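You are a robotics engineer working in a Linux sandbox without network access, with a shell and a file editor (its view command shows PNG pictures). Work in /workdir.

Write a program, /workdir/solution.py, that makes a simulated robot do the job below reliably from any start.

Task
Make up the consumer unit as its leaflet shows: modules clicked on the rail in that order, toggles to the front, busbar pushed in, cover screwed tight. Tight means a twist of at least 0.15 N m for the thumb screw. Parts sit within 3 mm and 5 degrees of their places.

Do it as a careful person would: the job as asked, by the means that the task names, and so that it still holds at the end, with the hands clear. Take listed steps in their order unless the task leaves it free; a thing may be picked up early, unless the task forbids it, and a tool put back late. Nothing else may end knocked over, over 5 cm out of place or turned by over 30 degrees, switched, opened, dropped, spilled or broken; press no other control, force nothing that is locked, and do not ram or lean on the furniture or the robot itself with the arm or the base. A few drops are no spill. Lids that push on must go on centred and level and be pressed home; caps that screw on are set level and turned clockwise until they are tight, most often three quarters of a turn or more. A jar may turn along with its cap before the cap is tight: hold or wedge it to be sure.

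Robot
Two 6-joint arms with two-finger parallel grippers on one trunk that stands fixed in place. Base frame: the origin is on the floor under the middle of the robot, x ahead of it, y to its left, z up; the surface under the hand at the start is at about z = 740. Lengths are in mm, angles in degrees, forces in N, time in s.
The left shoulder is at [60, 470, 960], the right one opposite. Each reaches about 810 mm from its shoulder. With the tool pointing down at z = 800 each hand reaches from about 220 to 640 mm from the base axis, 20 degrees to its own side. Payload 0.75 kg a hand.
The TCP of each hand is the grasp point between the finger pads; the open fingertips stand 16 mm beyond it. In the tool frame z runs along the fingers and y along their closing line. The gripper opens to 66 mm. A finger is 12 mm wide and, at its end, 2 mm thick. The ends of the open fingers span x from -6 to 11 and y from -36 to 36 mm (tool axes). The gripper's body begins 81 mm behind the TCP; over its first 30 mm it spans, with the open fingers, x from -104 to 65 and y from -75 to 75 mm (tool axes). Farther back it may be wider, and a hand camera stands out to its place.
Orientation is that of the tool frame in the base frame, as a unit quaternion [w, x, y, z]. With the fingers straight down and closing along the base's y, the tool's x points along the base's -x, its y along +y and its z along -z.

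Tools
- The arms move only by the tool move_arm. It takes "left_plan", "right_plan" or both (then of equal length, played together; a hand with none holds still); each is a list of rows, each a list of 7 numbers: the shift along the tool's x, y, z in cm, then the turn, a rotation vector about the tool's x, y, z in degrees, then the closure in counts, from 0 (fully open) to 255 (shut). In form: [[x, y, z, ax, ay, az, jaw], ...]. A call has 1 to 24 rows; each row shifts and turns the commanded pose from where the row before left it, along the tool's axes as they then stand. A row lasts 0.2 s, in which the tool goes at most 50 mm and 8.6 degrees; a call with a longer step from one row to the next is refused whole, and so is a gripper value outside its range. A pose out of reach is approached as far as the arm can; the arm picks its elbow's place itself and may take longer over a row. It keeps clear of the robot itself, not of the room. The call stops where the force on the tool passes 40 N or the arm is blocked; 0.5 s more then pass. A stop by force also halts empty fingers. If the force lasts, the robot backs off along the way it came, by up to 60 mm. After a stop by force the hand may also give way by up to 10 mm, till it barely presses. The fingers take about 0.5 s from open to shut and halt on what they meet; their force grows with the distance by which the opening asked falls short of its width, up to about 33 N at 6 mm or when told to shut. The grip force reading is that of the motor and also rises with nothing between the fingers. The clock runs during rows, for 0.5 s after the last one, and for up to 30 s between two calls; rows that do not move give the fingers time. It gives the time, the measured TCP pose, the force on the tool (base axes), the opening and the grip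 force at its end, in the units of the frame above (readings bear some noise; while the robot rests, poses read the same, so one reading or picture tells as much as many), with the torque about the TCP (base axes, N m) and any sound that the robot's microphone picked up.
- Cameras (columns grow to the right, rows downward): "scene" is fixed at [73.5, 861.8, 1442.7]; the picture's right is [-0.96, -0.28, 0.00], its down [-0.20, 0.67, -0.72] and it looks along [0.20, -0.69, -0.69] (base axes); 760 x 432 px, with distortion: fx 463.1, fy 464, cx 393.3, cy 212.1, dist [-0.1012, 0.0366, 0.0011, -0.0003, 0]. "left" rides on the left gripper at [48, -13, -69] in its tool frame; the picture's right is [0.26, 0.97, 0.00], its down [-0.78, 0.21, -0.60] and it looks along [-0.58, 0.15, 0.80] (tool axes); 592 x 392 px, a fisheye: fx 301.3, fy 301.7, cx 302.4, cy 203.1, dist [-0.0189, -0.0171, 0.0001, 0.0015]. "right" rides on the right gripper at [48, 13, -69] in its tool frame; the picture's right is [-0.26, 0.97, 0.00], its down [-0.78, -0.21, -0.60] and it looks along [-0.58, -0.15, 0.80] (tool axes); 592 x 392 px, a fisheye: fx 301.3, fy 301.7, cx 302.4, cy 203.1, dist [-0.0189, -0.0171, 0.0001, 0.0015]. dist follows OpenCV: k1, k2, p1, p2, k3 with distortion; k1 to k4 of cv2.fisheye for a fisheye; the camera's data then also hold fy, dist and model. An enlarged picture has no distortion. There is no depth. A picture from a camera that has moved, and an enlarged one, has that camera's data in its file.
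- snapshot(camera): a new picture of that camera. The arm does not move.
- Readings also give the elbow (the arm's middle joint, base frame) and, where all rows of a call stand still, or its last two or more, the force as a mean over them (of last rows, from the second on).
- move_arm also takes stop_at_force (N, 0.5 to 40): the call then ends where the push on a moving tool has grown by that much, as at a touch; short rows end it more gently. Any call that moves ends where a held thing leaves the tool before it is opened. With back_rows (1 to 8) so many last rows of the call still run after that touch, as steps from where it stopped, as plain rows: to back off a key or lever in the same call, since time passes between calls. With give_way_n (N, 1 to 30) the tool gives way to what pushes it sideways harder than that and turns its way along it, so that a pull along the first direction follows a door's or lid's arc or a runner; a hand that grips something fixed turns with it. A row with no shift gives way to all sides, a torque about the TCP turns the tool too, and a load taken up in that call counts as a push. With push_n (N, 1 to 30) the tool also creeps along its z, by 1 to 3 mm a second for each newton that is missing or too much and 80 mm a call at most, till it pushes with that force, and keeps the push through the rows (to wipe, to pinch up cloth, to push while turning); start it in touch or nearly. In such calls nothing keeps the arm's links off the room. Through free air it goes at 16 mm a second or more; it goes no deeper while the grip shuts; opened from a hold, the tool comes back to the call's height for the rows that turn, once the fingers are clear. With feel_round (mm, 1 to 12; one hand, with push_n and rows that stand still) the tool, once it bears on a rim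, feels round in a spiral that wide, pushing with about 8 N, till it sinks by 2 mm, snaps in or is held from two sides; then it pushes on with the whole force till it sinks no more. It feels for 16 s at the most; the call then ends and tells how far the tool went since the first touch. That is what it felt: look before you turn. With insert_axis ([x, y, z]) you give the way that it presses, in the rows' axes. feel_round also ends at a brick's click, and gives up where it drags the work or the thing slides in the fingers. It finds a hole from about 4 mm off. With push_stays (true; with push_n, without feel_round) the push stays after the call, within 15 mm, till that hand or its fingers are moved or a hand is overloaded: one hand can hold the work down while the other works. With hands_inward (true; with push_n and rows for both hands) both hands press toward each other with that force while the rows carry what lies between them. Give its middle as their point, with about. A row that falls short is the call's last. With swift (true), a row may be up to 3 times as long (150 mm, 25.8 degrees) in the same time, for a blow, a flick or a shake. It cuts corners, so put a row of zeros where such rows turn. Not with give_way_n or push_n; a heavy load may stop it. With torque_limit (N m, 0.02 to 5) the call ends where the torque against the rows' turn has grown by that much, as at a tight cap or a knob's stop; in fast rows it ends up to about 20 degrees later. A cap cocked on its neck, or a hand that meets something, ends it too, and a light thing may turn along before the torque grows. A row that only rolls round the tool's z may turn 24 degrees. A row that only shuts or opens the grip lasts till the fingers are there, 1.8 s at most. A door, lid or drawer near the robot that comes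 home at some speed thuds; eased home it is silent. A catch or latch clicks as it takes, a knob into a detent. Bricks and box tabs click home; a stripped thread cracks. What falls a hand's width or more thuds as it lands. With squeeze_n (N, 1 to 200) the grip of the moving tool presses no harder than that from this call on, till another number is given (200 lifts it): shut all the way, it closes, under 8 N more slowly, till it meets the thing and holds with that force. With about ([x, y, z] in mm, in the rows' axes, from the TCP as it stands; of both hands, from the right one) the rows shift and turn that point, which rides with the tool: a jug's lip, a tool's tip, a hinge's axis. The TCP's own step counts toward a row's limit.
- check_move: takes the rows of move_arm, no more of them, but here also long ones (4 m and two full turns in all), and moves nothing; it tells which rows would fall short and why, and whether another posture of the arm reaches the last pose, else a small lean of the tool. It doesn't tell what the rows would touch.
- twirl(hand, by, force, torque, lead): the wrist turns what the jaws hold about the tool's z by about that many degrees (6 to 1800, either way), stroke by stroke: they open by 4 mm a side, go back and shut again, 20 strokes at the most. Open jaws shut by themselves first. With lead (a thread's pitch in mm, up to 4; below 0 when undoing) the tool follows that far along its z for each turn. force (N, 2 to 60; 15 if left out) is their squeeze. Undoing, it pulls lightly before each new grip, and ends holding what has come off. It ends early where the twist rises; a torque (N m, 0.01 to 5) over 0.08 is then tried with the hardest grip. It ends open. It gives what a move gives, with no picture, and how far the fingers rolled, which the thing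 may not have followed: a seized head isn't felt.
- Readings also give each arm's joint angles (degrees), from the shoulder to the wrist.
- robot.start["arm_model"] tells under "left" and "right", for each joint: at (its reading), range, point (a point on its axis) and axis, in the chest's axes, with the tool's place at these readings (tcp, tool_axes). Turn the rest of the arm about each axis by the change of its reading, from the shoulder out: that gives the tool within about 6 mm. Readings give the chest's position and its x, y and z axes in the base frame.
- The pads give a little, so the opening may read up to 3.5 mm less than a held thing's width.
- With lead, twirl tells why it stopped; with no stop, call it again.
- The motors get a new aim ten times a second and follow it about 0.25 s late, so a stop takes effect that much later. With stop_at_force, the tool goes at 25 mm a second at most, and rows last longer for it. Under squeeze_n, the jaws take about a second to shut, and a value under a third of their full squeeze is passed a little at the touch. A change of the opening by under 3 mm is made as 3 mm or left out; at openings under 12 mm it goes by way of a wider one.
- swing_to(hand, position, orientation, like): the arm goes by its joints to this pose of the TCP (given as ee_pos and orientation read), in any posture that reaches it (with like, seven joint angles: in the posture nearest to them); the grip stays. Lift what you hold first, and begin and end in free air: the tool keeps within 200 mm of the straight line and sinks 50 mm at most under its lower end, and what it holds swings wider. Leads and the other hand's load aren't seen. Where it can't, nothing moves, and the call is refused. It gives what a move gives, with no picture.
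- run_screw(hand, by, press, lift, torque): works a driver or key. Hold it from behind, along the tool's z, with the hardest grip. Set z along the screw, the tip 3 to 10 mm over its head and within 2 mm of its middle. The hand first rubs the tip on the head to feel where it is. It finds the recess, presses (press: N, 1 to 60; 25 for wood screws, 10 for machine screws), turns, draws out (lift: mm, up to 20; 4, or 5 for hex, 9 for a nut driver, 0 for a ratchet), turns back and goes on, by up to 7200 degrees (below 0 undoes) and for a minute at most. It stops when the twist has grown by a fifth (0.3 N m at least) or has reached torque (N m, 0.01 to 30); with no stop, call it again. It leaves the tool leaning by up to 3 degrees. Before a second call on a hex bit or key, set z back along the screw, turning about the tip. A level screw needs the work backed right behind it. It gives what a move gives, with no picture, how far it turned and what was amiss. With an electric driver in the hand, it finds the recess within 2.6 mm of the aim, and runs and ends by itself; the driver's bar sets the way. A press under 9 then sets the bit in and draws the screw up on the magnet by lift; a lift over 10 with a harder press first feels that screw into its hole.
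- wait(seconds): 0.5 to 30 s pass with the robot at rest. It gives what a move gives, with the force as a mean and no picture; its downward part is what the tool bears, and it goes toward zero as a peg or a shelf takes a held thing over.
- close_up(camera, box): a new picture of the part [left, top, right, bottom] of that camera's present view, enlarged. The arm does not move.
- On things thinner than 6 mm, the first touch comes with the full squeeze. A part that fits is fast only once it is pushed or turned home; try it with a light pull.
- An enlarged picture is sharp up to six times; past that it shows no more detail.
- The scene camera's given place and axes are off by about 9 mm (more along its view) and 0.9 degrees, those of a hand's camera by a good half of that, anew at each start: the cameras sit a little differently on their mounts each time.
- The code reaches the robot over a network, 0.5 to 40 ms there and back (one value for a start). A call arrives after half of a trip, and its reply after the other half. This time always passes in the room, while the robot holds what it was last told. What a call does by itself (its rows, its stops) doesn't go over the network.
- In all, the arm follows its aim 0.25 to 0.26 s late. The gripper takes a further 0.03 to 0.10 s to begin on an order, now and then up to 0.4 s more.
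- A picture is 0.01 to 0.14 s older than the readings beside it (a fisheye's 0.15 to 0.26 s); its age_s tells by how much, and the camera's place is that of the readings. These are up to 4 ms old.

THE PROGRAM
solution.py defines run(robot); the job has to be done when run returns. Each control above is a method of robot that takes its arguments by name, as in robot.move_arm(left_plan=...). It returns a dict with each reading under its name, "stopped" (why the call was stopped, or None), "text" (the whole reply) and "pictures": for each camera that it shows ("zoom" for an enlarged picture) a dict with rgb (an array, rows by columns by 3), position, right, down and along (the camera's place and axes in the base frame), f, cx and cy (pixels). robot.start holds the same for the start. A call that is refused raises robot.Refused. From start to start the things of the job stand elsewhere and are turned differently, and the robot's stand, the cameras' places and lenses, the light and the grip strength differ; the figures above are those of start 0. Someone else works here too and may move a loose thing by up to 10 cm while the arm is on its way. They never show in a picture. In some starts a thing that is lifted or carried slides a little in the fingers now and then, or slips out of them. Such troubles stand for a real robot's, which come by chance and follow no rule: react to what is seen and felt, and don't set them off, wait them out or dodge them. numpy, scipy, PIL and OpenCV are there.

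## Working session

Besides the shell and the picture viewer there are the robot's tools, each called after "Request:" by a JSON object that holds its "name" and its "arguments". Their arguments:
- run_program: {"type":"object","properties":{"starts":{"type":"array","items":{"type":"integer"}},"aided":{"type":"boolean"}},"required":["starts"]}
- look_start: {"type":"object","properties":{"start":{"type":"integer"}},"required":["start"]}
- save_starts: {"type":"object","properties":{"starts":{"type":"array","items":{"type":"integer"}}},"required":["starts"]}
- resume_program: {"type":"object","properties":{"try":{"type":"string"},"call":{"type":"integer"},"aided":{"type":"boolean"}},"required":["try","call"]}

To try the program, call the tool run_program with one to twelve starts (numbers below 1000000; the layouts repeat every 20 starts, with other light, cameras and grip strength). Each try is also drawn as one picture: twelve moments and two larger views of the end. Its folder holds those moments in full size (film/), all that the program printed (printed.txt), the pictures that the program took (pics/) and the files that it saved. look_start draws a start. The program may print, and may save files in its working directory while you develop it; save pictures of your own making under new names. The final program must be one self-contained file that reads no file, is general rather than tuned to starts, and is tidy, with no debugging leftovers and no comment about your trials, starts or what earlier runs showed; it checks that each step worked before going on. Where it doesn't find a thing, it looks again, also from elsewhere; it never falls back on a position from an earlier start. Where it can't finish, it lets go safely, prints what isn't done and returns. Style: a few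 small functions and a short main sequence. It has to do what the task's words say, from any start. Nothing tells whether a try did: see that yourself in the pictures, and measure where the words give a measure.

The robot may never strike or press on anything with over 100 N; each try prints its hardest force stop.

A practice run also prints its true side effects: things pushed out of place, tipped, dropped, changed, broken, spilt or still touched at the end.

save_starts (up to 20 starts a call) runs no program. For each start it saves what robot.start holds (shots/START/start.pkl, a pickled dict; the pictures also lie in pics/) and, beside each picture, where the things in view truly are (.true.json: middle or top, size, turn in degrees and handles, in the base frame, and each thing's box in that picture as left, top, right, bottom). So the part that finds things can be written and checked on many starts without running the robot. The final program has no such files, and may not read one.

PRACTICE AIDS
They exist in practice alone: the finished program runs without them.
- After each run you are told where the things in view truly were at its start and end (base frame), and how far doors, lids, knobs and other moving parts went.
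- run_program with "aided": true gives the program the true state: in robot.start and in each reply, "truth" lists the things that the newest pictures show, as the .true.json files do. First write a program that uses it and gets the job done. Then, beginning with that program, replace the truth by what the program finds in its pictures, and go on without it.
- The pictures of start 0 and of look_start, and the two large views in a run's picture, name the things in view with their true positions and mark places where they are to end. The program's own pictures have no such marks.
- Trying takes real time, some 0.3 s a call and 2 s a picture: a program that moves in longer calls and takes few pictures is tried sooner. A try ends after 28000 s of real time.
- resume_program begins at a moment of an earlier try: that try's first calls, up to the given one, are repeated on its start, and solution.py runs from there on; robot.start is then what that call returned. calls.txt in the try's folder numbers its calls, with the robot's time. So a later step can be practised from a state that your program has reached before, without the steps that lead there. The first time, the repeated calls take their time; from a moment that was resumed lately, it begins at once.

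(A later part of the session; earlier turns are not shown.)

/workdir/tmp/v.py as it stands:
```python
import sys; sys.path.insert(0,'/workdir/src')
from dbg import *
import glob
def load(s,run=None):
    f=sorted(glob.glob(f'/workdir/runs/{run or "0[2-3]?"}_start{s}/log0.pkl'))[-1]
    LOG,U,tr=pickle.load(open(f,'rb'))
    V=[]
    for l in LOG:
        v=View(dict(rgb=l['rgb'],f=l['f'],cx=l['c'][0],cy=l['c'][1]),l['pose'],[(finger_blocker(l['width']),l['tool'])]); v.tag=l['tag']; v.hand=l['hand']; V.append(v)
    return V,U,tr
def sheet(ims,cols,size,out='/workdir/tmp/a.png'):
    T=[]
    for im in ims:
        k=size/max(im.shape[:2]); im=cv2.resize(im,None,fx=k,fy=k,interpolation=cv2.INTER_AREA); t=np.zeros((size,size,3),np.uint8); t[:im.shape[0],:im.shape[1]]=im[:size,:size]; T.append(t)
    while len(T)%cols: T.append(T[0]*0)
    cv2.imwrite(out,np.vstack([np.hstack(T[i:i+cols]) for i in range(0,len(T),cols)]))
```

View /workdir/runs/043_start116/film.png

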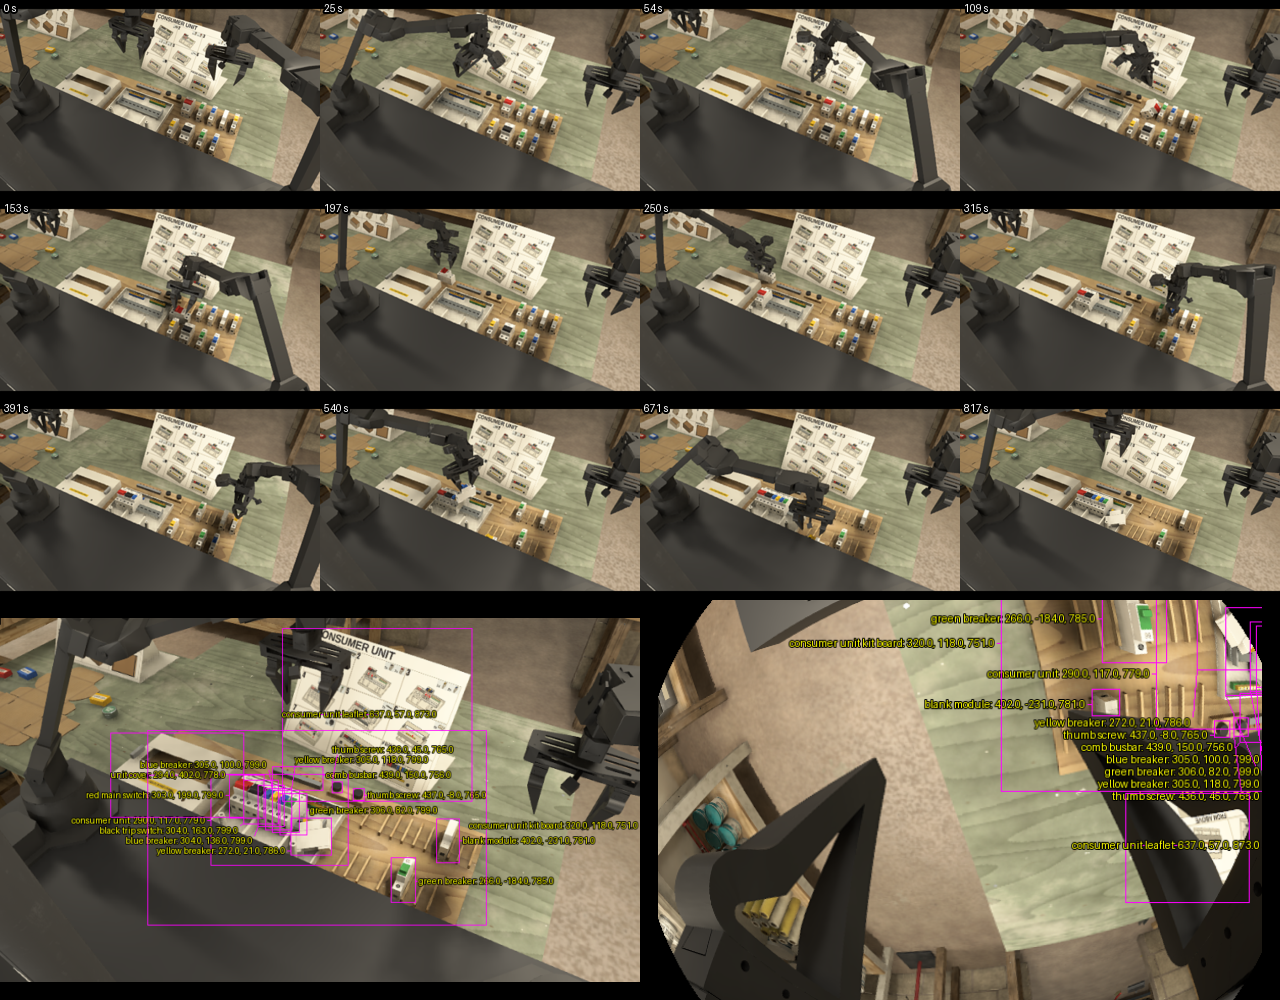

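View /workdir/runs/043_start119/film.png

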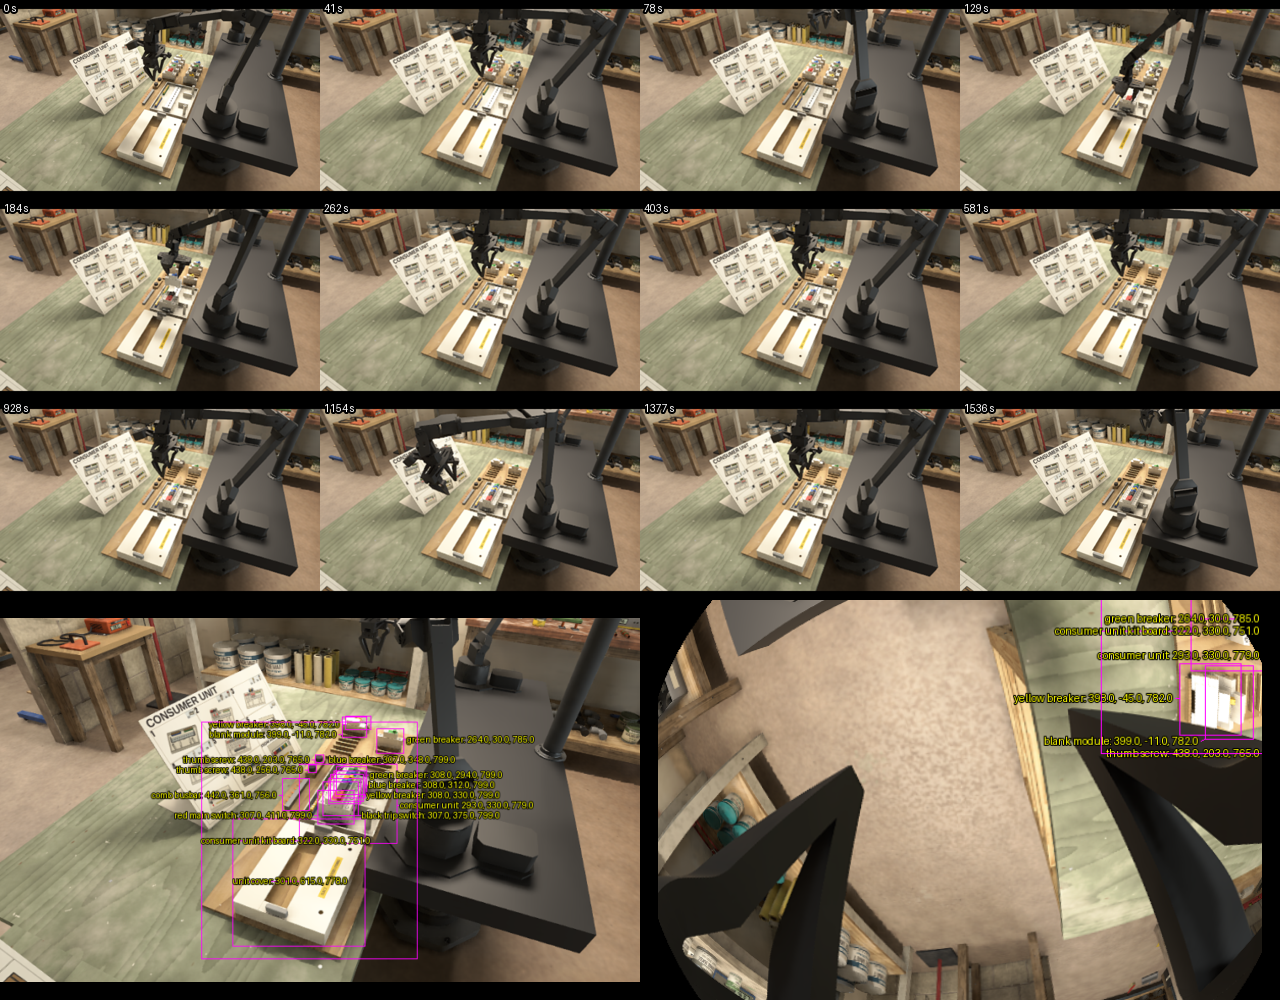

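```bash
cd /workdir; ls src; wc -l src/*; cat build.py; cat stub.py; cat tmp/seq.py tmp/shw.py
```

```text
__pycache__
arm.py
bench.py
calib.py
dbg.py
detect.py
exp.py
geo.py
head.txt
job.py
parts.py
plan.py
vis.py
      0 src/__pycache__
    274 src/arm.py
    225 src/bench.py
     65 src/calib.py
     74 src/dbg.py
    207 src/detect.py
     27 src/exp.py
     80 src/geo.py
      5 src/head.txt
    482 src/job.py
    213 src/parts.py
    104 src/plan.py
    190 src/vis.py
   1946 total
"""builds the single-file program from src/ ; usage: python3 build.py out.py"""
import re,sys
LOCAL='geo vis parts arm calib detect plan bench job'.split()
out=[]
for m in LOCAL:
    lines=open(f'/workdir/src/{m}.py').read().split('\n')
    lines=[l for l in lines if not l.rstrip().endswith('# dev') and not re.match(r'from (%s) import \*'%'|'.join(LOCAL),l)]
    out.append('\n'.join(lines).strip('\n'))
head=open('/workdir/src/head.txt').read()
open(sys.argv[1],'w').write(head+'\n\n\n'.join(out)+'\n')
import sys; sys.path.insert(0,'/workdir/src')
from exp import *
def run(robot): work(robot,leaf=True)
import sys,glob,json
d='/workdir/runs/'+sys.argv[1]
F=sorted(glob.glob(d+'/pics/*_zoom.json'),key=lambda f:int(f.split('/')[-1].split('_')[0]))
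C=[l.split() for l in open(d+'/calls.txt')]; K=[c for c in C if c[3]=='close_up']; assert len(F)==len(K)
a,b=(map(float,sys.argv[2:4])) if len(sys.argv)>2 else (0,1e9); last=0
for c,f in zip(K,F):
    j=json.load(open(f))
    if a<=float(c[1])<=b: print(c[0],c[1],'+%d'%(int(c[0])-last),f.split('/')[-1][:3],[round(v) for v in j['position']],round(j['f']),end=' | ')
    last=int(c[0])
from v import *
d=sys.argv[1]; ims=[]
for k in sys.argv[2:]:
    im=cv2.imread(f'/workdir/runs/{d}/pics/{int(k):03d}_zoom.png'); cv2.putText(im,k,(5,25),0,.9,(0,255,255),2); ims.append(im)
sheet(ims,3 if len(ims)<7 else 4,540 if len(ims)<7 else 420)wc: src/__pycache__: Is a directory
```

```bash
cd /workdir/src; cat job.py
```

```text
from bench import *


# ---------------------------------------------------------------- handling

WIDE = [110, 0, 490, 330]       # the part of a hand camera's view that shows the load and what is under it


class Seat:
    """A place for an arm's load, fixed to the unit or the board. Offsets are in the base's axes."""

    def __init__(self, bench, arm, base, place):
        self.bench, self.arm, self.base, self.place = bench, arm, base, place

    def tool(self, x=0.0, y=0.0, z=0.0):
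        return self.base.pose @ shift(x, y, z) @ self.place @ inv(self.arm.grasp)

    def off(self):
        return gap(self.place, inv(self.base.pose) @ self.arm.pose @ self.arm.grasp)

    def look(self, spread=3):
        """Finds the load and the unit afresh."""
        arm, size = self.arm, self.arm.load.size
        view = arm.picture([0, 0, 592, 392] if size > 100 else WIDE)
        near = view if size > 30 else arm.look(apply(arm.pose @ arm.grasp, arm.load.corners))
        self.bench.check_load(arm, near, (1.5, 0.5, 1.5, 2 if size > 100 else 0.5, 1.5 if size > 30 else 3, 1))
        self.bench.refind(view, self.base, (spread, spread, 1.5, 0.3, 0.3, spread / 3))
        dbg.log(' off', self.off())  # dev

    def approach(self, *offsets):
        """Brings the load over the seat and nearer, offset by offset, with a look at each."""
        self.arm.travel(self.tool(*offsets[0]), self.bench.level + CARRY)
        self.look(6)
        for offset in offsets[1:]:
            self.arm.go(self.tool(*offset), step=np.clip(offset[2] / 2, 3, 20))
            self.look()

    def bear(self, force, *offsets):
        """Takes the load through the offsets as far as it goes, bearing down with about that force. Gives its height."""
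        self.arm.go(*[self.tool(*offset) for offset in offsets], step=2, force=[0, 0, -force])
        dbg.log(' bear', force, np.array(offsets[-1]), self.off(), self.arm.reading('wrist_force'), self.arm.sounds, self.arm.reply['t'])  # dev
        return self.off()[2]

    def press(self, force, x, y, slant=0.0):
        """Presses the load down where it is, toward an offset and with a slant toward the right."""
        self.arm.press(self.tool(x, y, self.off()[2]), self.base.pose[:3, :3] @ [slant, 0, -1] * force)
        dbg.log(' press', force, self.off(), self.arm.reading('wrist_force'), self.arm.sounds)  # dev

    def set_down(self):
        """Lets the load down from just over the seat till it bears."""
        for z in 0, -3, -6, -9:
            if self.bear(3, (0, 0, z)) > z:
                return


def take(bench, arm, thing, grasp):
    """Looks at the thing afresh, grips it, lifts it and sees how it sits in the fingers."""
    bench.use(arm)
    floor, arm.span, arm.opening = bench.level + HOVER, grasp.span, grasp.opening
    thing.uses[arm.hand, grasp.pose.tobytes()] += 1
    arm.grip(grasp.opening, at_once=False)
    hover = arm.raised(backed_off(thing.pose @ grasp.pose, floor), floor)
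    aside = arm.raised(hover @ shift(np.clip(apply(inv(grasp.pose), thing.corners)[:, 0].max() - 35, 0, 45)), floor)
    arm.travel(hover if np.isnan(arm.postures(aside)).any() else aside, floor + 10)
    tilt = 0.4 if np.abs(thing.pose[2, :3]).max() > 0.998 else 3
    spread = 6, 6, 1 + tilt, tilt, tilt, 3 if thing.size > 30 else 6
    bench.refind(arm.look(apply(thing.pose, thing.corners), 25), thing, spread, thing.echoes)
    T = thing.pose @ grasp.pose
    arm.go(arm.withdrawn(drawn_up(T, 30), floor), drawn_up(T, 26), step=20)
    for _ in range(3):
        bench.refine(arm, thing)
        T = thing.pose @ grasp.pose
        arm.go(drawn_up(T, 20), drawn_up(T, 5), step=8)
        arm.settle(T, 1.3, 4)
        dbg.log('  settled', gap(T, arm.pose))  # dev
        arm.grip(0)
        if -3.5 < arm.width - grasp.span < 2.5:
            break
        dbg.log('  MISS', arm.width)  # dev
        arm.grip(max(grasp.opening, arm.width + 6))
        arm.go(drawn_up(T, 26), step=10)
        arm.grip(grasp.opening)
    else:
        raise Trouble(f'the fingers missed the {thing.name} part')
    miss = gap(np.eye(4), inv(T) @ arm.pose) * [1, 0, 1, 0, 1, 0]       # the pads centre and align what they grip
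    arm.load, arm.grasp = thing, inv(grasp.pose @ nudge(np.eye(4), miss))
    arm.go(arm.raised(T, bench.level + CARRY), step=20)
    bench.check_load(arm, arm.look(apply(arm.pose @ arm.grasp, thing.corners)), (3, 0.7, 3, 4 if thing.size > 100 else 0.7, 3, 1))
    dbg.log('  grip vs plan', gap(grasp.pose, inv(arm.grasp)))  # dev


def let_go(bench, arm, opening=None):
    """Lets up, opens the fingers and draws them up."""
    arm.let_up()
    if arm.load:
        arm.load.pose = arm.load.let_go_at = arm.pose @ arm.grasp
        arm.load = None
    arm.grip(max(opening or arm.opening, arm.width + 6 * (arm.jaw == 255)))
    arm.go(arm.withdrawn(drawn_up(arm.pose, 30), bench.level + HOVER), step=20)


def put_down(bench, arm, places=None, costs=None):
    """Sets the load down at the best of the places that its present grasp allows."""
    thing, relief = arm.load, bench.relief(arm.load)
    places, costs = free_places(thing, bench.board, relief) if places is None else (places, costs)
    costs = costs + grasp_costs(arm, thing, inv(arm.grasp), arm.opening, shift(z=3) @ places, relief)
    costs = costs + sum(6 * (norm(places[:, :3, 3] - point, axis=1) < 80) for point in bench.shunned)
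    if np.isinf(costs.min(initial=np.inf)):
        raise Trouble(f'there is no room to put the {thing.name} part down')
    seat = Seat(bench, arm, bench.board, inv(bench.board.pose) @ places[costs.argmin()])
    dbg.log(' put down', dbg.pv(seat.place), costs.min())  # dev
    bench.shunned.append(places[costs.argmin(), :3, 3])
    arm.travel(seat.tool(z=16), bench.level + CARRY)
    arm.go(seat.tool(z=8), step=4)
    seat.set_down()
    let_go(bench, arm)
    bench.shunned.pop()
    thing.pose = rested(thing, thing.pose, bench.board)


def make_room(bench, thing, goal):
    """Moves away a loose neighbour that keeps the hands from a thing."""
    def helps(gone):
        return plan_grasp(bench.arms, thing, goal, bench.board, Relief(bench.board, [t for t in bench.things(thing) if t not in gone]))

    middle = apply(thing.pose, thing.middle)
    apart = {other: norm(apply(other.pose, other.shape.P) - middle, axis=1).min() for other in bench.things(thing)[1:]}
    near = [other for other in apart if apart[other] < 170]
    for other in sorted(near if helps(near) else [], key=lambda other: (not helps([other]), apart[other])):
        plan = plan_grasp(bench.arms, other, None, bench.board, bench.relief(other))
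        if plan:
            arm, grasp, (places, costs) = plan
            dbg.log('ROOM', other.name, arm.hand, dbg.pv(other.pose), 'tool z', (other.pose @ grasp.pose)[:3, 2], grasp[1:])  # dev
            take(bench, arm, other, grasp)
            return put_down(bench, arm, places, costs + (230 - norm(places[:, :3, 3] - middle, axis=1)).clip(0) / 5)
    raise Trouble(f'no way to grip the {thing.name} part was found')


def fetch(bench, name, place):
    """Gets a thing into the left hand, gripped so that it can go to a place in the unit; gives that seat."""
    left, thing = bench.left, bench.left.load or bench.pick(name)
    for _ in range(8):
        goal, relief = bench.unit.pose @ place, bench.relief(thing)
        if left.load:
            costs = grasp_costs(left, thing, inv(left.grasp), left.opening, goal @ thing.twins, relief, False)
            ahead = apply(place @ thing.twins @ inv(left.grasp), [(0, 0, 85)])[:, 0, :2]      # for the camera's sake, over the unit
            costs += norm((np.abs(ahead) - [125, 95]).clip(0), axis=1) / 5
            return Seat(bench, left, bench.unit, place @ thing.twins[costs.argmin()])
        plan, bench.last_grasp = plan_grasp(bench.arms, thing, goal, bench.board, relief), False
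        if not plan:
            make_room(bench, thing, goal)
            continue
        arm, grasp, onward = plan
        dbg.log('TAKE', thing.name, arm.hand, dbg.pv(thing.pose), 'tool z', (thing.pose @ grasp.pose)[:3, 2], grasp[1:], 't', bench.working.reply['t'])  # dev
        take(bench, arm, thing, grasp)
        if onward:
            put_down(bench, arm, *onward)
        bench.last_grasp = not onward
    raise Trouble(f'the {name} part could not be brought into the left hand')


# ---------------------------------------------------------------- the steps

MODULES = [('red', -81), ('black', -45), ('blue', -18), ('yellow', 0), ('blue', 18),
           ('green', 36), ('yellow', 54), ('green', 72), ('blank', 90)]
BUSBAR_X, BUSBAR_Y = 18, -33


def rub_in(seat, upper, lower):
    """Brings a module down a little behind its seat, clear of the ribs, at the upper and then at the lower sideways
    offset; works it to and fro till its feet drop over the rail, and presses it till it clicks."""
    arm, rail = seat.arm, seat.bench.rail
    arm.go(seat.tool(upper, 2.2, 25), step=3)
    arm.go(seat.tool(upper, 2.2, 12), step=4)
    seat.look()
    seat.bear(3, (lower, 2.2, 10), (lower, 2.2, 2))
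    for lead in 2, 3.5, 5, 3:
        _, y, z = seat.off()[:3]
        if not arm.clicked and (3 if abs(y - rail) < 0.7 else 2) < z < 9:
            seat.bear(3, (lower, rail + lead * np.sign(rail - y), 2))
    for force in range(8, 25, 4):
        if not arm.clicked and seat.off()[2] < 9:
            seat.press(force, lower, rail, -0.15)


def click_on(bench, name, x):
    """Clicks a module on the rail, guided by its left neighbour or, for the first, by the rail's end stop."""
    seat = fetch(bench, name, shift(x, RAIL_Y, SEAT_Z))
    arm = seat.arm
    seat.approach((5, 0, 88), (4, 2, 28))
    arm.sounds = ''
    try:
        for aim in -1.5, -2.8, -0.5, -1.5:
            rub_in(seat, *((0.5, aim + 1) if x == MODULES[0][1] else (aim, aim)))
            if arm.clicked:
                break
            arm.go(seat.tool(*seat.off()[:2], 28), step=6)
            seat.look()
    except Trouble:
        if not arm.clicked:
            raise
    if not arm.clicked:
        raise Trouble(f'the {name} module did not click')
    bench.rail = (bench.rail + np.clip(seat.off()[1], -2.5, 1)) / 2
    bench.fitted(arm.load, seat.place)
    let_go(bench, arm)


def lay_busbar(bench, aside):
    """Lays the busbar on the ribs, with its teeth before the modules' terminals."""
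    seat = fetch(bench, 'busbar', shift(BUSBAR_X + aside, -52, RIB_TOP))
    seat.approach((0, 0, 72), (0, 0, 34), (0, 0, 13))
    for within in np.linspace(1.1, 1.9, 5):
        seat.arm.settle(seat.tool(z=6), 0.8, 5)
        seat.bear(2, (0, 0, 0))
        seat.look()
        if (np.abs(seat.off()) < [within, 4, 5, 5, 3, 2]).all():
            return let_go(bench, seat.arm, 21)
        seat.arm.go(seat.tool(z=14), step=6)
    raise Trouble('the busbar would not lie straight')


def push_busbar(bench):
    """Lays the busbar on the ribs and pushes it in with the fingertips, working it sideways where its teeth catch."""
    arm, unit, bar, aside = bench.left, bench.unit, bench.pick('busbar'), 0.0
    home = shift(BUSBAR_X, BUSBAR_Y, RIB_TOP)

    def off():
        return gap(home, inv(unit.pose) @ bar.pose)

    def ready():
        return (np.abs(off() + [0, 12, 0, 0, 0, 0]) < [2.7 if off()[1] < -13 else 7, 16, 7, 10, 5, 5]).all()

    def tips(y, z=36, x=0.0):
        return unit.pose @ shift(BUSBAR_X + x, BUSBAR_Y + y - 7, z) @ down((0, 0, 0), -90, -15) @ shift(-7.35, 0, -16.4)

    def look(echoes=()):
        view = arm.picture(WIDE)
        bench.refind(view, unit, (3, 3, 1.5, 0.3, 0.3, 1))
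        bench.refind(view, bar, (4, 4, 1, 1, 1, 2), echoes)
        dbg.log(' bar', off())  # dev

    def push(force, y, x=0.0):
        """Pushes the bar toward y; it is taken to be where the fingertips get to."""
        arm.go(tips(y, x=x), step=2, force=force * unit.pose[:3, 1])
        reached = gap(tips(0), arm.pose)[:3] @ unit.pose[:3, 1]
        bar.pose = unit.pose @ shift(off()[0], min(max(reached, off()[1]), 0)) @ home
        dbg.log(' push', force, y, x, 'reached %.1f' % reached, arm.reading('wrist_force'))  # dev

    for _ in range(4):
        if arm.load or not ready():
            lay_busbar(bench, aside)
        bench.use(arm)
        arm.grip(44, at_once=False)
        arm.travel(tips(-28, 70), bench.level + HOVER)
        look(bar.echoes if off()[1] < -13 else ())      # once its teeth are hidden, a fit off by one would look as good
        if ready():
            break
        aside = np.clip(aside - 0.6 * off()[0], -2, 2)
    for force, within in (8, 1.8), (14, 2.2), (20, 2.6):
        if not ready():
            break
        side = -np.sign(off()[0])
        arm.go(tips(off()[1] - 8, 42), step=8)
        arm.settle(tips(off()[1] - 5), 1.5, 4)
        push(2, -4)
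        for wag in 9, -9:
            if off()[1] < -8:
                push(5, -6, wag * side)
        push(force, min(0, off()[1] + 6))
        arm.go(tips(off()[1] - 12, 38), tips(-28, 70), step=10)
        look()
        if (np.abs(off()) < [4, within, 3.5, 6, 4, 3]).all():
            return bench.fitted(bar, home)
    raise Trouble('the busbar did not go in')


def put_cover_on(bench):
    """Lowers the cover, held by one handle, over the modules' noses onto the unit's walls."""
    seat = fetch(bench, 'cover', shift(z=WALL_TOP))
    arm, thing = seat.arm, seat.arm.load
    seat.approach((0, 0, 85), (0, 0, 50), (0, 0, 32))
    for wag in 4, 6, 8, 4, 6, 8:
        arm.settle(seat.tool(z=24), 1.0, 4)
        seat.look()
        arm.settle(seat.tool(z=22), 1.0, 4)
        seat.bear(0, (0, 0, 12))
        for x, y in (0, -wag), (0, wag), (-wag, 0), (wag, 0):
            if seat.off()[2] > 14:
                seat.bear(0, (x, y, 12), (0, 0, 12))
        seat.bear(0, (0, 0, 6))
        seat.look()
        if seat.off()[2] < 11:
            break
        arm.go(seat.tool(*seat.off()[:2], 32), step=6)
        seat.look()
    else:
        raise Trouble('the cover would not go down')
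    arm.settle(seat.tool(z=4), 1.0, 3)
    seat.bear(2, (0, 0, -2))
    let_go(bench, arm, 18)
    thing.pose = bench.unit.pose @ seat.place
    bench.refind(arm.picture([0, 0, 592, 392]), thing, (3, 3, 3, 1, 1, 1))
    off = gap(seat.place, inv(bench.unit.pose) @ thing.pose)
    dbg.log(' cover', off)  # dev
    if (np.abs(off) > [6, 6, 9, 4, 4, 3]).any():
        raise Trouble('the cover does not sit right')
    bench.unit.shape, bench.unit.pose = bench.unit.shape.solids(), levelled(thing.pose, bench.level)
    bench.fitted(thing, seat.place)


def over_post(bench, at, yaw, z):
    """The left hand pointing down with its fingertips z over the cover; yaw counts from the middle of its roll."""
    bearing = np.degrees(np.arctan2(*(at - bench.left.chain.points[0])[1::-1]))
    return down([*at[:2], bench.unit.pose[2, 3] + WALL_TOP + COVER_TOP + z], bearing + yaw) @ shift(z=-16.4)


def find_post(bench, x):
    """Looks down through the cover's hole at x and notes where the post under it has its bore."""
    arm, unit, hole = bench.left, bench.unit, shift(x, POST_Y, WALL_TOP + COVER_TOP)
    bench.use(arm)
    arm.grip(44, at_once=False)
    arm.travel(over_post(bench, (unit.pose @ hole)[:3, 3], 0, 50) @ shift(-25), bench.level + HOVER + 10)
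    bench.refind(arm.picture(WIDE), unit, (3, 3, 1.5, 0.3, 0.3, 1))
    view = arm.look([(unit.pose @ hole)[:3, 3]])
    bench.posts[x] = [x, POST_Y] + bore_offset(view, unit.pose @ hole)
    dbg.log(' bore', *bore_offset.note, dbg.show(view, [(unit.shape, unit.pose)], 'bore'))  # dev


def stand_screw(bench, x):
    """Stands a screw in the post at x. That it is in the bore shows by how far it sinks below the cover's top;
    before each further try, that top is felt for."""
    if not bench.left.load:
        find_post(bench, x)
    seat = fetch(bench, 'screw', shift(*bench.posts[x], POST_TOP - 3))
    arm, top = seat.arm, 6.5
    seat.approach((0, 0, 43), (0, 0, 19))
    for aim in (0, 0), (0, 0), (0, 1.6), (-1.6, 0), (0, -1.6), (1.6, 0):
        arm.go(seat.tool(*aim, 12), step=4)
        arm.settle(seat.tool(*aim, top + 4), 0.7, 6)
        dbg.log(' settled', seat.off())  # dev
        sunk = top - seat.bear(2, (*aim, top - 7))
        if 3.4 < sunk < 4.6:
            sunk = top - seat.bear(2, (*seat.off()[:2], top - 8))
        dbg.log(' sunk %.1f' % sunk)  # dev
        if sunk > 4.5:
            return let_go(bench, arm, 32)
        arm.go(seat.tool(*seat.off()[:2], 13), seat.tool(0, 11, 11), step=4)
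        top = np.clip(seat.bear(1, (0, 11, 3.5)), 4.5, 8.5)
        arm.go(seat.tool(0, 11, 19), seat.tool(0, 0, 19), step=6)
        seat.look()
    raise Trouble('the screw did not go into its post')


def turn_screw(bench, knob, x, strokes):
    """Turns the screw in the post at x down, stroke by stroke, with a grip that slips before the thread
    would strip. Tells whether it is tight, by the twist of the last two strokes."""
    arm, unit = bench.left, bench.unit

    def tool(yaw, z=6.5):
        return over_post(bench, knob.pose[:3, 3], yaw, z)

    def look():
        bench.refind(arm.picture(WIDE), unit, (3, 3, 1.5, 0.3, 0.3, 1))
        knob.pose = unit.pose @ shift(x, POST_Y, POST_TOP - 5)
        bench.refind(arm.look(apply(knob.pose, knob.corners)), knob, (1, 1, 3, 1, 1, 1))
        dbg.log(' knob', dbg.pv(inv(unit.pose) @ knob.pose))  # dev
        if not stands_in(bench, knob, x):
            raise Trouble('the screw does not stand in its post')
        return (inv(unit.pose) @ knob.pose)[2, 3]

    bench.use(arm)
    arm.opening = 34
    arm.grip(34, at_once=False)
    arm.travel(tool(0, 42), bench.level + HOVER + 10)
    look()
    arm.go(tool(0), step=8)
    twist = 0
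    for _ in range(strokes):
        arm.roll(arm.q[5] + arm.lead[5] - 105)
        arm.settle(tool(105), 1.8, 2)
        arm.let_up()
        arm.grip(0)
        if abs(arm.width - 22) > 3:
            raise Trouble('the fingers missed the screw')
        before, twist = twist, arm.roll(205, torque_limit=0.2)
        dbg.log(' stroke %.3f' % twist, arm.q[5].round(), arm.width, arm.reply['stopped'], arm.sounds)  # dev
        if twist > 0.1 or arm.reply['stopped']:
            twist = np.mean([arm.roll(8) for _ in range(5)][1:])
            dbg.log('  twist %.3f' % twist)  # dev
        arm.let_up()
        arm.grip(34)
        tight = twist > 0.15 and before + twist > 2 * 0.19
        if tight:
            break
    arm.go(tool(np.clip(arm.q[5], -105, 105), 42), step=15)
    return tight and look() < POST_TOP - 6


def stands_in(bench, knob, x):
    return knob.pose[2, 2] > 0.98 and norm(apply(inv(bench.unit.pose), knob.pose[:3, 3]) - [x, POST_Y, POST_TOP - 5]) < 7


def start_screw(bench, x):
    """Stands a screw in the post at x and turns it till its thread holds it."""
    knob = bench.left.load or bench.pick('screw')
    if bench.left.load or not stands_in(bench, knob, x):
        stand_screw(bench, x)
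    turn_screw(bench, knob, x, 2)
    bench.loose.remove(knob)
    bench.screws[x] = knob


def tighten_screw(bench, x):
    if not turn_screw(bench, bench.screws[x], x, 16):
        raise Trouble('the screw did not get tight')


# ---------------------------------------------------------------- the job

def recover(bench, afresh):
    """Draws the working hand back. A load is put down unless it can be kept for another try. What is missing is
    sought from where the hand is; where that fails or a fresh start is called for, all things are found again."""
    arm = bench.working or bench.left
    arm.let_up()
    if arm.load and arm.width < arm.span - 5:
        arm.load.lost = True
    if not arm.load or arm.load.lost:
        let_go(bench, arm)
    else:
        arm.go(arm.raised(shift(z=10) @ arm.pose, bench.level + CARRY), step=10)
        if bench.last_grasp and not bench.unit.lost and (not afresh or arm.load.stands):
            return
        put_down(bench, arm)
    if bench.missing() and not (afresh or bench.unit.lost):
        bench.search([[arm.picture([70, 0, 530, 360])]], False)
    if afresh or bench.missing():
        bench.survey()


def attempt(bench, step, *arguments):
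    """Does a step; after trouble, tidies up and tries it again."""
    for tries in range(7):
        try:
            if tries:
                recover(bench, afresh=tries % 2 == 0)
            return step(bench, *arguments)
        except (Trouble, bench.left.robot.Refused) as trouble:
            print(f'Trouble: {trouble}.')
            dbg.log('TROUBLE', trouble, bench.working.reply['t'])  # dev
    raise Trouble('there was too much trouble')


def clear_away(bench):
    """Puts down what is still held and takes both hands out of the way."""
    for arm, pose in (bench.right, bench.PARKED['right']), (bench.left, down((330, 60, 1060), 0)):
        try:
            if arm.load:
                put_down(bench, arm)
            arm.travel(pose, 880)
        except (Trouble, arm.robot.Refused) as trouble:
            print(f'Trouble: {trouble}.')


def plan_of_work():
    return [('find the parts', Bench.survey),
            *[(f'click the {name} module on', click_on, name, x) for name, x in MODULES],
            ('push the busbar in', push_busbar), ('put the cover on', put_cover_on),
            ('start the right screw', start_screw, POST_X), ('start the left screw', start_screw, -POST_X),
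            ('tighten the left screw', tighten_screw, -POST_X), ('tighten the right screw', tighten_screw, POST_X)]


def run(robot):
    bench = Bench(robot, [cover(), *(module(name) for name, _ in MODULES), busbar(), screw(), screw()])
    work = plan_of_work()
    try:
        while work:
            attempt(bench, *work[0][1:])
            work.pop(0)
    except Trouble:
        print('Not done:', '; '.join(what for what, *_ in work) + '.')
    clear_away(bench)
```

```bash
cd /workdir/src; cat bench.py plan.py
```

```text
from plan import *
import dbg  # dev


# ---------------------------------------------------------------- what is known of the bench

class Bench:
    """The two arms, and the things with the places where they were last seen."""
    PARKED = {'left': down((280, 520, 1050), 0), 'right': down((280, -380, 1050), 0)}
    SIGHTS = [(-300, 10), (-170, 50), (-20, 130), (120, 120), (200, 0), (270, 110), (340, -20), (420, 80)]     # from the unit

    def __init__(self, robot, loose):
        self.arms = self.left, self.right = Arm(robot, 'left'), Arm(robot, 'right')
        self.board, self.unit, self.loose = Thing('board', board_shape()), Thing('unit', unit_shape()), loose
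        self.level, self.working, self.rng = TABLE + BOARD_HEIGHT, None, np.random.default_rng(0)
        self.last_grasp = False         # whether the left hand's load is gripped fit to go to its place
        self.shunned = []               # points where putting something down has failed
        self.rail = -0.8                # how far behind their seats the modules seem to be as they click
        self.posts, self.screws = {}, {}        # by their x: where the posts' bores are, and the screws that are in them

    def things(self, but=None):
        for arm in self.arms:
            if arm.load:
                arm.load.pose = arm.pose @ arm.grasp
        return [t for t in (self.unit, *self.loose, *self.screws.values()) if t is not but and (t is self.unit or not t.lost)]

    def missing(self):
        return [t for t in (self.unit, *self.loose) if t.lost]

    def blockers(self, but):
        return [(t.shape, t.pose) for t in self.things(but)]

    def relief(self, but):
        return Relief(self.board, self.things(but))

    def pick(self, name):
        """The loose thing of that name; of two alike, the one on the unit, or else the upright one or the one farther back."""
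        def rank(thing):
            x, y, _ = apply(inv(self.unit.pose) @ thing.pose, thing.middle)
            return abs(x) < 125 and abs(y) < 95, thing.pose[2, 2] > 0.9, y

        alike = [t for t in self.loose if t.name == name and not t.lost]
        if not alike:
            raise Trouble(f'no {name} part was found')
        return max(alike, key=rank)

    def fitted(self, thing, place):
        """From now on the thing is part of the unit."""
        self.loose.remove(thing)
        self.unit.shape.join(thing.shape, place[:3, 3])

    def use(self, arm):
        """Gets the other arm out of this one's way."""
        other = self.right if arm is self.left else self.left
        if self.working is not arm:
            other.travel(self.PARKED[other.hand], 880)
        self.working = arm

    def find_unit(self, arm):
        """Looks along the bench till the unit shows."""
        for y in 240, 120, 380, 0, 500, 240, -100:
            target = np.array([370, y, self.level])
            for view in overview(arm, target, self.rng):
                T, score = spot(view, self.unit, target)
                dbg.log('spot', y, '%.2f' % score, dbg.pv(T), dbg.keep('first', arm, view))  # dev
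                if score > 0.8:
                    return levelled(T, self.level)
        raise Trouble('the unit was not found')

    def calibrate(self, arm):
        """Finds the camera's mount and the joints' offsets by looking at the fingers and the unit."""
        unit, seen = self.unit, arm.sightings
        self.use(arm)
        for _ in range(3):
            if measure_fingers(arm) > 0.8:
                break
            arm.go(shift(z=15) @ arm.pose @ turn(z=40))
        for _ in range(3):
            unit.pose = unit.pose if self.left.sightings else self.find_unit(arm)
            for pose in varied_outlooks(arm, unit.pose[:3, 3], self.rng):
                arm.go(pose)
                view = arm.look(apply(unit.pose, unit.corners), 25 if len(seen) < 2 else 12)
                T, score = best_fit(view, unit.shape, unit.pose, (12, 12, 8, 2, 2, 3) if seen else (15, 15, 15, 3, 3, 5), tries=30)
                T, score = (T, score) if score > 0.82 else spot(view, unit, unit.pose[:3, 3])
                dbg.log('cal', arm.hand, arm.q.round(), 'score %.2f' % score, gap(unit.pose, T), dbg.keep('cal', arm, view))  # dev
                if score > 0.78:
                    seen.append((arm.q - arm.PLAY * arm.side, inv(arm.pose) @ T))
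                    unit.pose, worst = solve_offsets(self.arms, unit.pose)
                    dbg.log('offsets', self.left.offset, self.right.offset, 'worst %.1f' % worst, 'unit', dbg.pv(unit.pose))  # dev
                    if worst > 4.5:
                        seen.clear()
            if len(seen) >= 4:
                self.level = unit.pose[2, 3]
                return
        self.left.sightings, self.right.sightings = [], []
        raise Trouble(f'the {arm.hand} arm could not be calibrated')

    def survey(self):
        """Finds all things afresh; while any is missing, looks again from elsewhere."""
        for arm in self.arms:
            if len(arm.sightings) < 4:
                self.calibrate(arm)
        views = {arm: [] for arm in self.arms}
        for thing in self.unit, *self.loose:
            thing.lost = True
        for again in range(3):
            for arm in sorted(self.arms, key=lambda arm: arm is not self.working):
                targets = apply(self.unit.pose, np.c_[self.SIGHTS + again * self.rng.uniform(-40, 40, (8, 2)), np.zeros(8)])
                for target in targets[(targets[:, 1] > 40) == (arm is self.left)][::1 if arm is self.left else -1]:
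                    self.use(arm)
                    arm.grip(66, at_once=False)
                    views[arm] += overview(arm, target, self.rng)
                    dbg.keep('s', arm, views[arm][-1])  # dev
            self.search([group for group in views.values() if group], again == 2)
            if not self.missing():
                return

    def search(self, groups, everywhere):
        """Places the missing things where the views show them at rest: in all views together, then in each arm's own. What is
        still missing is sought as it may lie after a fall, round where it was or everywhere. Doubtful fits come last."""
        area, views, fits = apply(self.unit.pose, box_corners((-540, -200, 0), (540, 230, 0)))[:, :2], sum(groups, []), []
        if self.board.pose is None:
            self.find_board(views, area)
        for group in [views] + groups * (len(groups) > 1):
            if self.missing():
                self.match(self.missing(), EdgeMaps(group, area.min(0), area.max(0), 2.0), False, fits, views)
        for thing in [t for t in self.missing() if t is not self.unit]:
            near = area if everywhere or thing.pose is None else apply(thing.pose, thing.middle)[:2] + [[-110], [110]]
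            self.match([thing], EdgeMaps(views, near.min(0), near.max(0), 2.0), True, fits, views)
        self.accept(fits, 0, views)

    def match(self, things, maps, tumbled, fits, views):
        """Adds fits of the things at their former poses and at the maps' best ones, first a few; accepts the good ones."""
        hunches, group = {}, [view for view, *_ in maps.views]
        covered = tumbled and all(t.name == 'screw' for t in self.loose)
        levels = [self.level, self.level + WALL_TOP + COVER_TOP][:1 + covered]
        for depth, least in (3, 0.8), (15, 0.72):
            for shape, thing in {thing.shape: thing for thing in things if thing.lost}.items():
                alike = [t for t in things if t.lost and t.shape is shape]
                if shape not in hunches:
                    swept = [T for poses in zip(*(maps.sweep(thing, level, tumbled) for level in levels)) for T in poses
                             if tumbled or thing is self.unit or not overlaps(thing, T, [self.unit])]
                    hunches[shape] = iter([t.pose for t in alike if t.pose is not None] + swept)
                for pose in islice((T for T in hunches[shape] if not self.barred(thing, T)), depth + len(alike)):
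                    for T, score, seen in (confirm(group, thing, T, self.blockers(thing)) for T in lookalikes(thing, pose)):
                        if score > (0.8 if tumbled else 0.72):
                            fits.append((score - 0.08 * (T[2, 2] < 0.99), shape, T, seen))
                self.accept(fits, least, views)

    def accept(self, fits, least, views):
        """Places missing things by the fits that score over the least, best first; of two alike, the one that was nearer."""
        for score, shape, T, seen in sorted((fit for fit in fits if fit[0] > least), key=lambda fit: -fit[0]):
            for thing in sorted(self.missing(), key=lambda t: t.pose is not None and norm(gap(t.pose, T)[:3])):
                if thing.shape is shape and not self.barred(thing, T) and voted_name(seen, thing, self.blockers(thing)) == thing.name:
                    self.place(thing, T, views)
                    dbg.log('found', thing.name, least, '%.2f' % score, dbg.pv(thing.pose))  # dev
                    break

    def barred(self, thing, T):
        """Whether the thing can't be at T: another is there, or it would have to stand without a hole to stand in."""
        holes = np.r_[apply(self.board.pose, [(75, 115, 0), (128, 115, 0)]), apply(self.unit.pose, [(-POST_X, POST_Y, 0), (POST_X, POST_Y, 0)])]
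        unheld = thing.stands and T[2, 2] > 0.9 and norm(holes[:, :2] - T[:2, 3], axis=1).min() > 14
        return unheld or overlaps(thing, T, [t for t in self.things(thing) if t is not self.unit])

    def place(self, thing, T, views):
        """Notes where a thing was found. The blank's two ends differ only by a hole; unless that shows, it faces as before.
        The busbar's top looks like its bottom; its ends point as they did when it left the hand."""
        if thing.name == 'busbar' and thing.let_go_at is not None and T[:3, 0] @ thing.let_go_at[:3, 0] < 0:
            T = T @ rolled(y=180)
        if thing.name == 'blank':
            former = self.board.pose if thing.pose is None else thing.pose
            if hole_votes(views, thing, T, self.blockers(thing)) + 0.5 * T[:3, 1] @ former[:3, 1] < 0:
                T = T @ turn(z=180)
        in_unit = thing is not self.unit and overlaps(thing, T, [self.unit])
        thing.pose, thing.lost = T if in_unit else rested(thing, T, self.board), False

    def find_board(self, views, area):
        poses = EdgeMaps(views, area.min(0), area.max(0), 5.0).sweep(self.board, self.level)[:3]
        poses = [T for pose in poses for T in lookalikes(self.board, pose) if T[:3, 0] @ self.unit.pose[:3, 0] > 0.7]
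        sights = [(view, self.board.shape) for view in views]
        fits = [fit(sights, T, leeway(T, (8, 8, 0.01, 0.01, 0.01, 1)), (12, 8, 5), self.blockers(None))
                for T in (*poses, self.unit.pose @ shift(y=30))]
        dbg.log('board', [(round(s, 2), dbg.pv(inv(self.unit.pose) @ T)[[0, 1, 5]]) for T, s in fits])  # dev
        self.board.pose = max(fits, key=lambda r: r[1])[0]

    def refind(self, view, thing, spread, echoes=()):
        """Corrects a thing's pose by a picture, trying the given echoes of it too."""
        others, spreads = self.blockers(thing), [spread, np.multiply(spread, (4, 4, 1, 1, 1, 3)), (7, 7, 3, 8, 8, 4)]
        T, spreads = (levelled(thing.pose, self.level), spreads[:2]) if thing is self.unit else (thing.pose, spreads)
        T, score = track(view, thing, T, spreads, None, others, echoes)
        dbg.log('  refind', thing.name, '%.2f' % score, gap(thing.pose, T), dbg.show(view, [(thing.shape, T)], thing.name, others))  # dev
        if score < 0.55 or norm(gap(thing.pose, T)[:3]) > 14 and name_of(view, thing, T, others) not in (thing.name, None):
            thing.lost = True
            raise Trouble(f'the {thing.name} part is not where it was')
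        thing.pose, thing.lost = T, False

    def refine(self, arm, thing):
        """Corrects a thing's pose by a picture from close by, if that shows it clearly."""
        view, others = arm.look(apply(thing.pose, thing.corners)), self.blockers(thing)
        T, score = best_fit(view, thing.shape, thing.pose, (2.5, 2.5, 2.5, 0.7, 0.7, 1.5), None, 8, others)
        dbg.log('  refine', thing.name, '%.2f' % score, gap(thing.pose, T), dbg.show(view, [(thing.shape, T)], 'near', others))  # dev
        if score > 0.72:
            thing.pose = T

    def check_load(self, arm, view, spread):
        """Finds how the load sits in the fingers."""
        thing, spreads = arm.load, [spread, np.multiply(spread, (3, 1, 3, 2, 6, 2))]
        T, score = track(view, thing, arm.pose @ arm.grasp, spreads, arm.pose @ shift(z=10), self.blockers(thing))
        dbg.log('  held', thing.name, '%.2f' % score, gap(arm.grasp, inv(arm.pose) @ T), 'w', arm.width, dbg.show(view, [(thing.shape, T)], 'held', self.blockers(thing)))  # dev
        if score < 0.45:
            raise Trouble(f'the {thing.name} part has slid in the fingers')
        arm.grasp = inv(arm.pose) @ T


def track(view, thing, T, spreads, frame, others, echoes=()):
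    """The best fit near T within the first of the spreads or, while that is poor, within the next.
    The farther off another fit lies and the fewer edges it shows, the better it has to be."""
    best = best_fit(view, thing.shape, T, spreads[0], frame, 12, others)
    for spread in spreads[1:]:
        if best[1] < 0.72:
            G, score = best_fit(view, thing.shape, T, spread, frame, 30, others)
            margin = 0.02 + 0.004 * norm(gap(T, G)[:3]) + 3 / (visible(view, thing.shape, G, others).sum() + 1)
            best = (G, score) if score > best[1] + margin else best
    echoes = [best_fit(view, thing.shape, best[0] @ echo, spreads[0], frame, 1, others) for echo in echoes]
    return max([best, *((G, score - 0.03) for G, score in echoes)], key=lambda r: r[1])
from detect import *


# ---------------------------------------------------------------- planning grasps and regrasps

CARRY, HOVER, REGRASP = 102, 90, 10         # heights over the board for loads and fingertips; the cost of a regrasp


class Relief:
    """The heights of all that stands on the bench, widened by a margin."""
    CELL, ORIGIN = 2.0, np.array([0, -800])

    def __init__(self, board, things):
        self.level = board.pose[2, 3]
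        xy = np.stack(np.meshgrid(np.arange(450), np.arange(900)), -1) * self.CELL + self.ORIGIN
        behind = (xy - board.pose[:2, 3]) @ board.pose[:2, 1] - 185
        self.heights = np.float32(self.level - BOARD_HEIGHT + 1.4 * behind.clip(0))      # the table and the leaflet
        self.heights[xy[..., 0] < STAND_X] = self.level + 90                            # the robot's stand
        for thing in board, *things:
            for low, high in *thing.shape.boxes, thing.corners[[0, -1]] * [1, 1, 0.05]:
                P, mask = apply(thing.pose, box_corners(low, high)), np.zeros(self.heights.shape, np.uint8)
                cv2.fillConvexPoly(mask, cv2.convexHull(np.int32(np.round((P[:, :2] - self.ORIGIN) / self.CELL))), 1)
                np.maximum(self.heights, P[:, 2].max(), out=self.heights, where=mask > 0)
        self.maps = np.array([cv2.dilate(self.heights, np.ones((n, n))) for n in (3, 9)])

    def under(self, P, wide=False):
        ij = np.int32((P[..., :2] - self.ORIGIN) / self.CELL + 0.5).clip(0, np.array(self.heights.shape[::-1]) - 1)
        return self.maps[np.int8(wide), ij[..., 1], ij[..., 0]]


def backed_off(T, floor):
    """Tool poses drawn back along the fingers till their tips are above the floor."""
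    T, fall = T.copy(), np.maximum(-T[..., 2, 2], 0.6)
    T[..., :3, 3] -= T[..., :3, 2] * np.maximum((floor - T[..., 2, 3]) / fall + 16.4, 30)[..., None]
    return T


def grasp_costs(arm, thing, G, opening, poses, relief, fingers=True):
    """How awkward the grasp G is with the thing at each of the poses; infinite where it can't be made.
    Without fingers, only the rest of the hand has to keep clear."""
    T, cost = poses @ G, np.full(len(poses), np.inf)
    which = np.flatnonzero(T[:, 2, 2] < -0.35)
    lifted = T[which]
    lifted[:, 2, 3] += relief.level + CARRY - apply(poses[which], thing.corners)[..., 2].min(1)
    q = np.array([arm.postures(P) for P in (T[which], lifted, backed_off(T[which], relief.level + HOVER))])
    q, which = q[:, np.isfinite(q).all((0, 2))], which[np.isfinite(q).all((0, 2))]
    points = hand_points(opening)[fingers | (hand_points(opening)[:, 2] < -30)]
    P, need = apply(T[which], points), np.interp(points[:, 2], [-81, 0], [10, 1.5])
    strain = np.maximum.reduce([36 - q[..., 2], 25 - q[..., 4], np.abs(q[..., 3]) - 70, np.abs(q[..., 5]) - 155, 0 * q[..., 0]])
    awkward = np.polyval([1 / 15, 1 / 5, 0], strain.max(0).clip(0, 16)) + np.abs(q[0, :, 3::2]).sum(1) / 500
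    awkward += 1.5 * (P[..., 2] - relief.under(P, wide=True) < need).any(1) + 40 * (T[which, 2, 2] + 0.56).clip(0)
    cost[which] = np.where((P[..., 2] - relief.under(P, points[:, 2] < -60) < need).any(1), np.inf, awkward)
    return cost


def free_places(thing, board, relief):
    """Poses in which the thing can be put down on the board or just beside it, and how cramped each is."""
    grid = np.array([board.pose @ shift(x, y) for x in range(-400, 521, 20) for y in range(-133, 140, 10)])
    grid[:, 2, 3] = relief.under(grid[:, :3, 3])
    grid = grid[grid[:, 2, 3] < relief.level + 1]
    places, costs = [], []
    for rest, cost in [*zip(thing.rests, (0, 2, 2)), *((stand, 60) for stand in thing.stands)]:
        low, high = apply(rest, thing.corners).min(0), apply(rest, thing.corners).max(0)
        middle, half = (low + high) / 2 * [1, 1, 0], (high - low) / 2 + 3
        foot = np.array(list(product(*(np.linspace(-h, h, int(h / 6) + 2) for h in half[:2]), [0])))
        for yaw in range(0, 360, 30):
            P = apply(grid @ turn(z=yaw), foot)
            flat = (np.abs(relief.under(P) - P[..., 2]) < 1).all(1)
            P = P[flat]
            places.append(grid[flat] @ turn(z=yaw) @ shift(*-middle) @ rest)
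            costs.append(1.5 * (relief.under(P, wide=True) > P[..., 2] + 1).any(1) + 2 * (P[:, 0, 2] < relief.level - 1) + cost)
    return np.concatenate(places), np.concatenate(costs)


def plan_grasp(arms, thing, goal, board, relief):
    """The best next grasp toward having the thing in the first arm's hand, fit to go to the goal; with no
    goal, toward having it elsewhere. Gives the arm, the grasp and, unless that is the last one, places to
    put it down with their costs. Gives None where there is no way."""
    ways = list(product(arms, thing.grasps))

    def costs(poses):
        return np.array([grasp_costs(arm, thing, g.pose, g.opening, poses, relief) + g.cost for arm, g in ways])

    def last_cost(arm, g):
        if arm is not arms[0] or not g.final:
            return np.inf
        return 0 if goal is None else grasp_costs(arm, thing, g.pose, g.opening, goal @ thing.twins, relief, False).min()

    now, last = costs(thing.pose @ thing.twins), np.array([last_cost(*way) for way in ways])
    worn = np.array([4 * thing.uses[arm.hand, g.pose.tobytes()] for arm, g in ways])
    here, onward = now.min(1) + worn, np.full(len(ways), np.inf)
    direct = onward if goal is None else last
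    if REGRASP < (here + direct).min() and here.min() < np.inf:
        places, cramp = free_places(thing, board, relief)
        there = costs(shift(z=-0.7) @ places) + (worn * np.isinf(last))[:, None]
        for _ in range(3):
            worth = (there + np.minimum(last, onward)[:, None]).min(0) + cramp + REGRASP
            onward = (there + worth).min(1, initial=np.inf)
    total = here + np.minimum(direct, onward)
    best = total.argmin()
    if np.isinf(total[best]):
        return None
    thing.pose = thing.pose @ thing.twins[now[best].argmin()]
    return *ways[best], None if direct[best] <= onward[best] else (places, worth)
```

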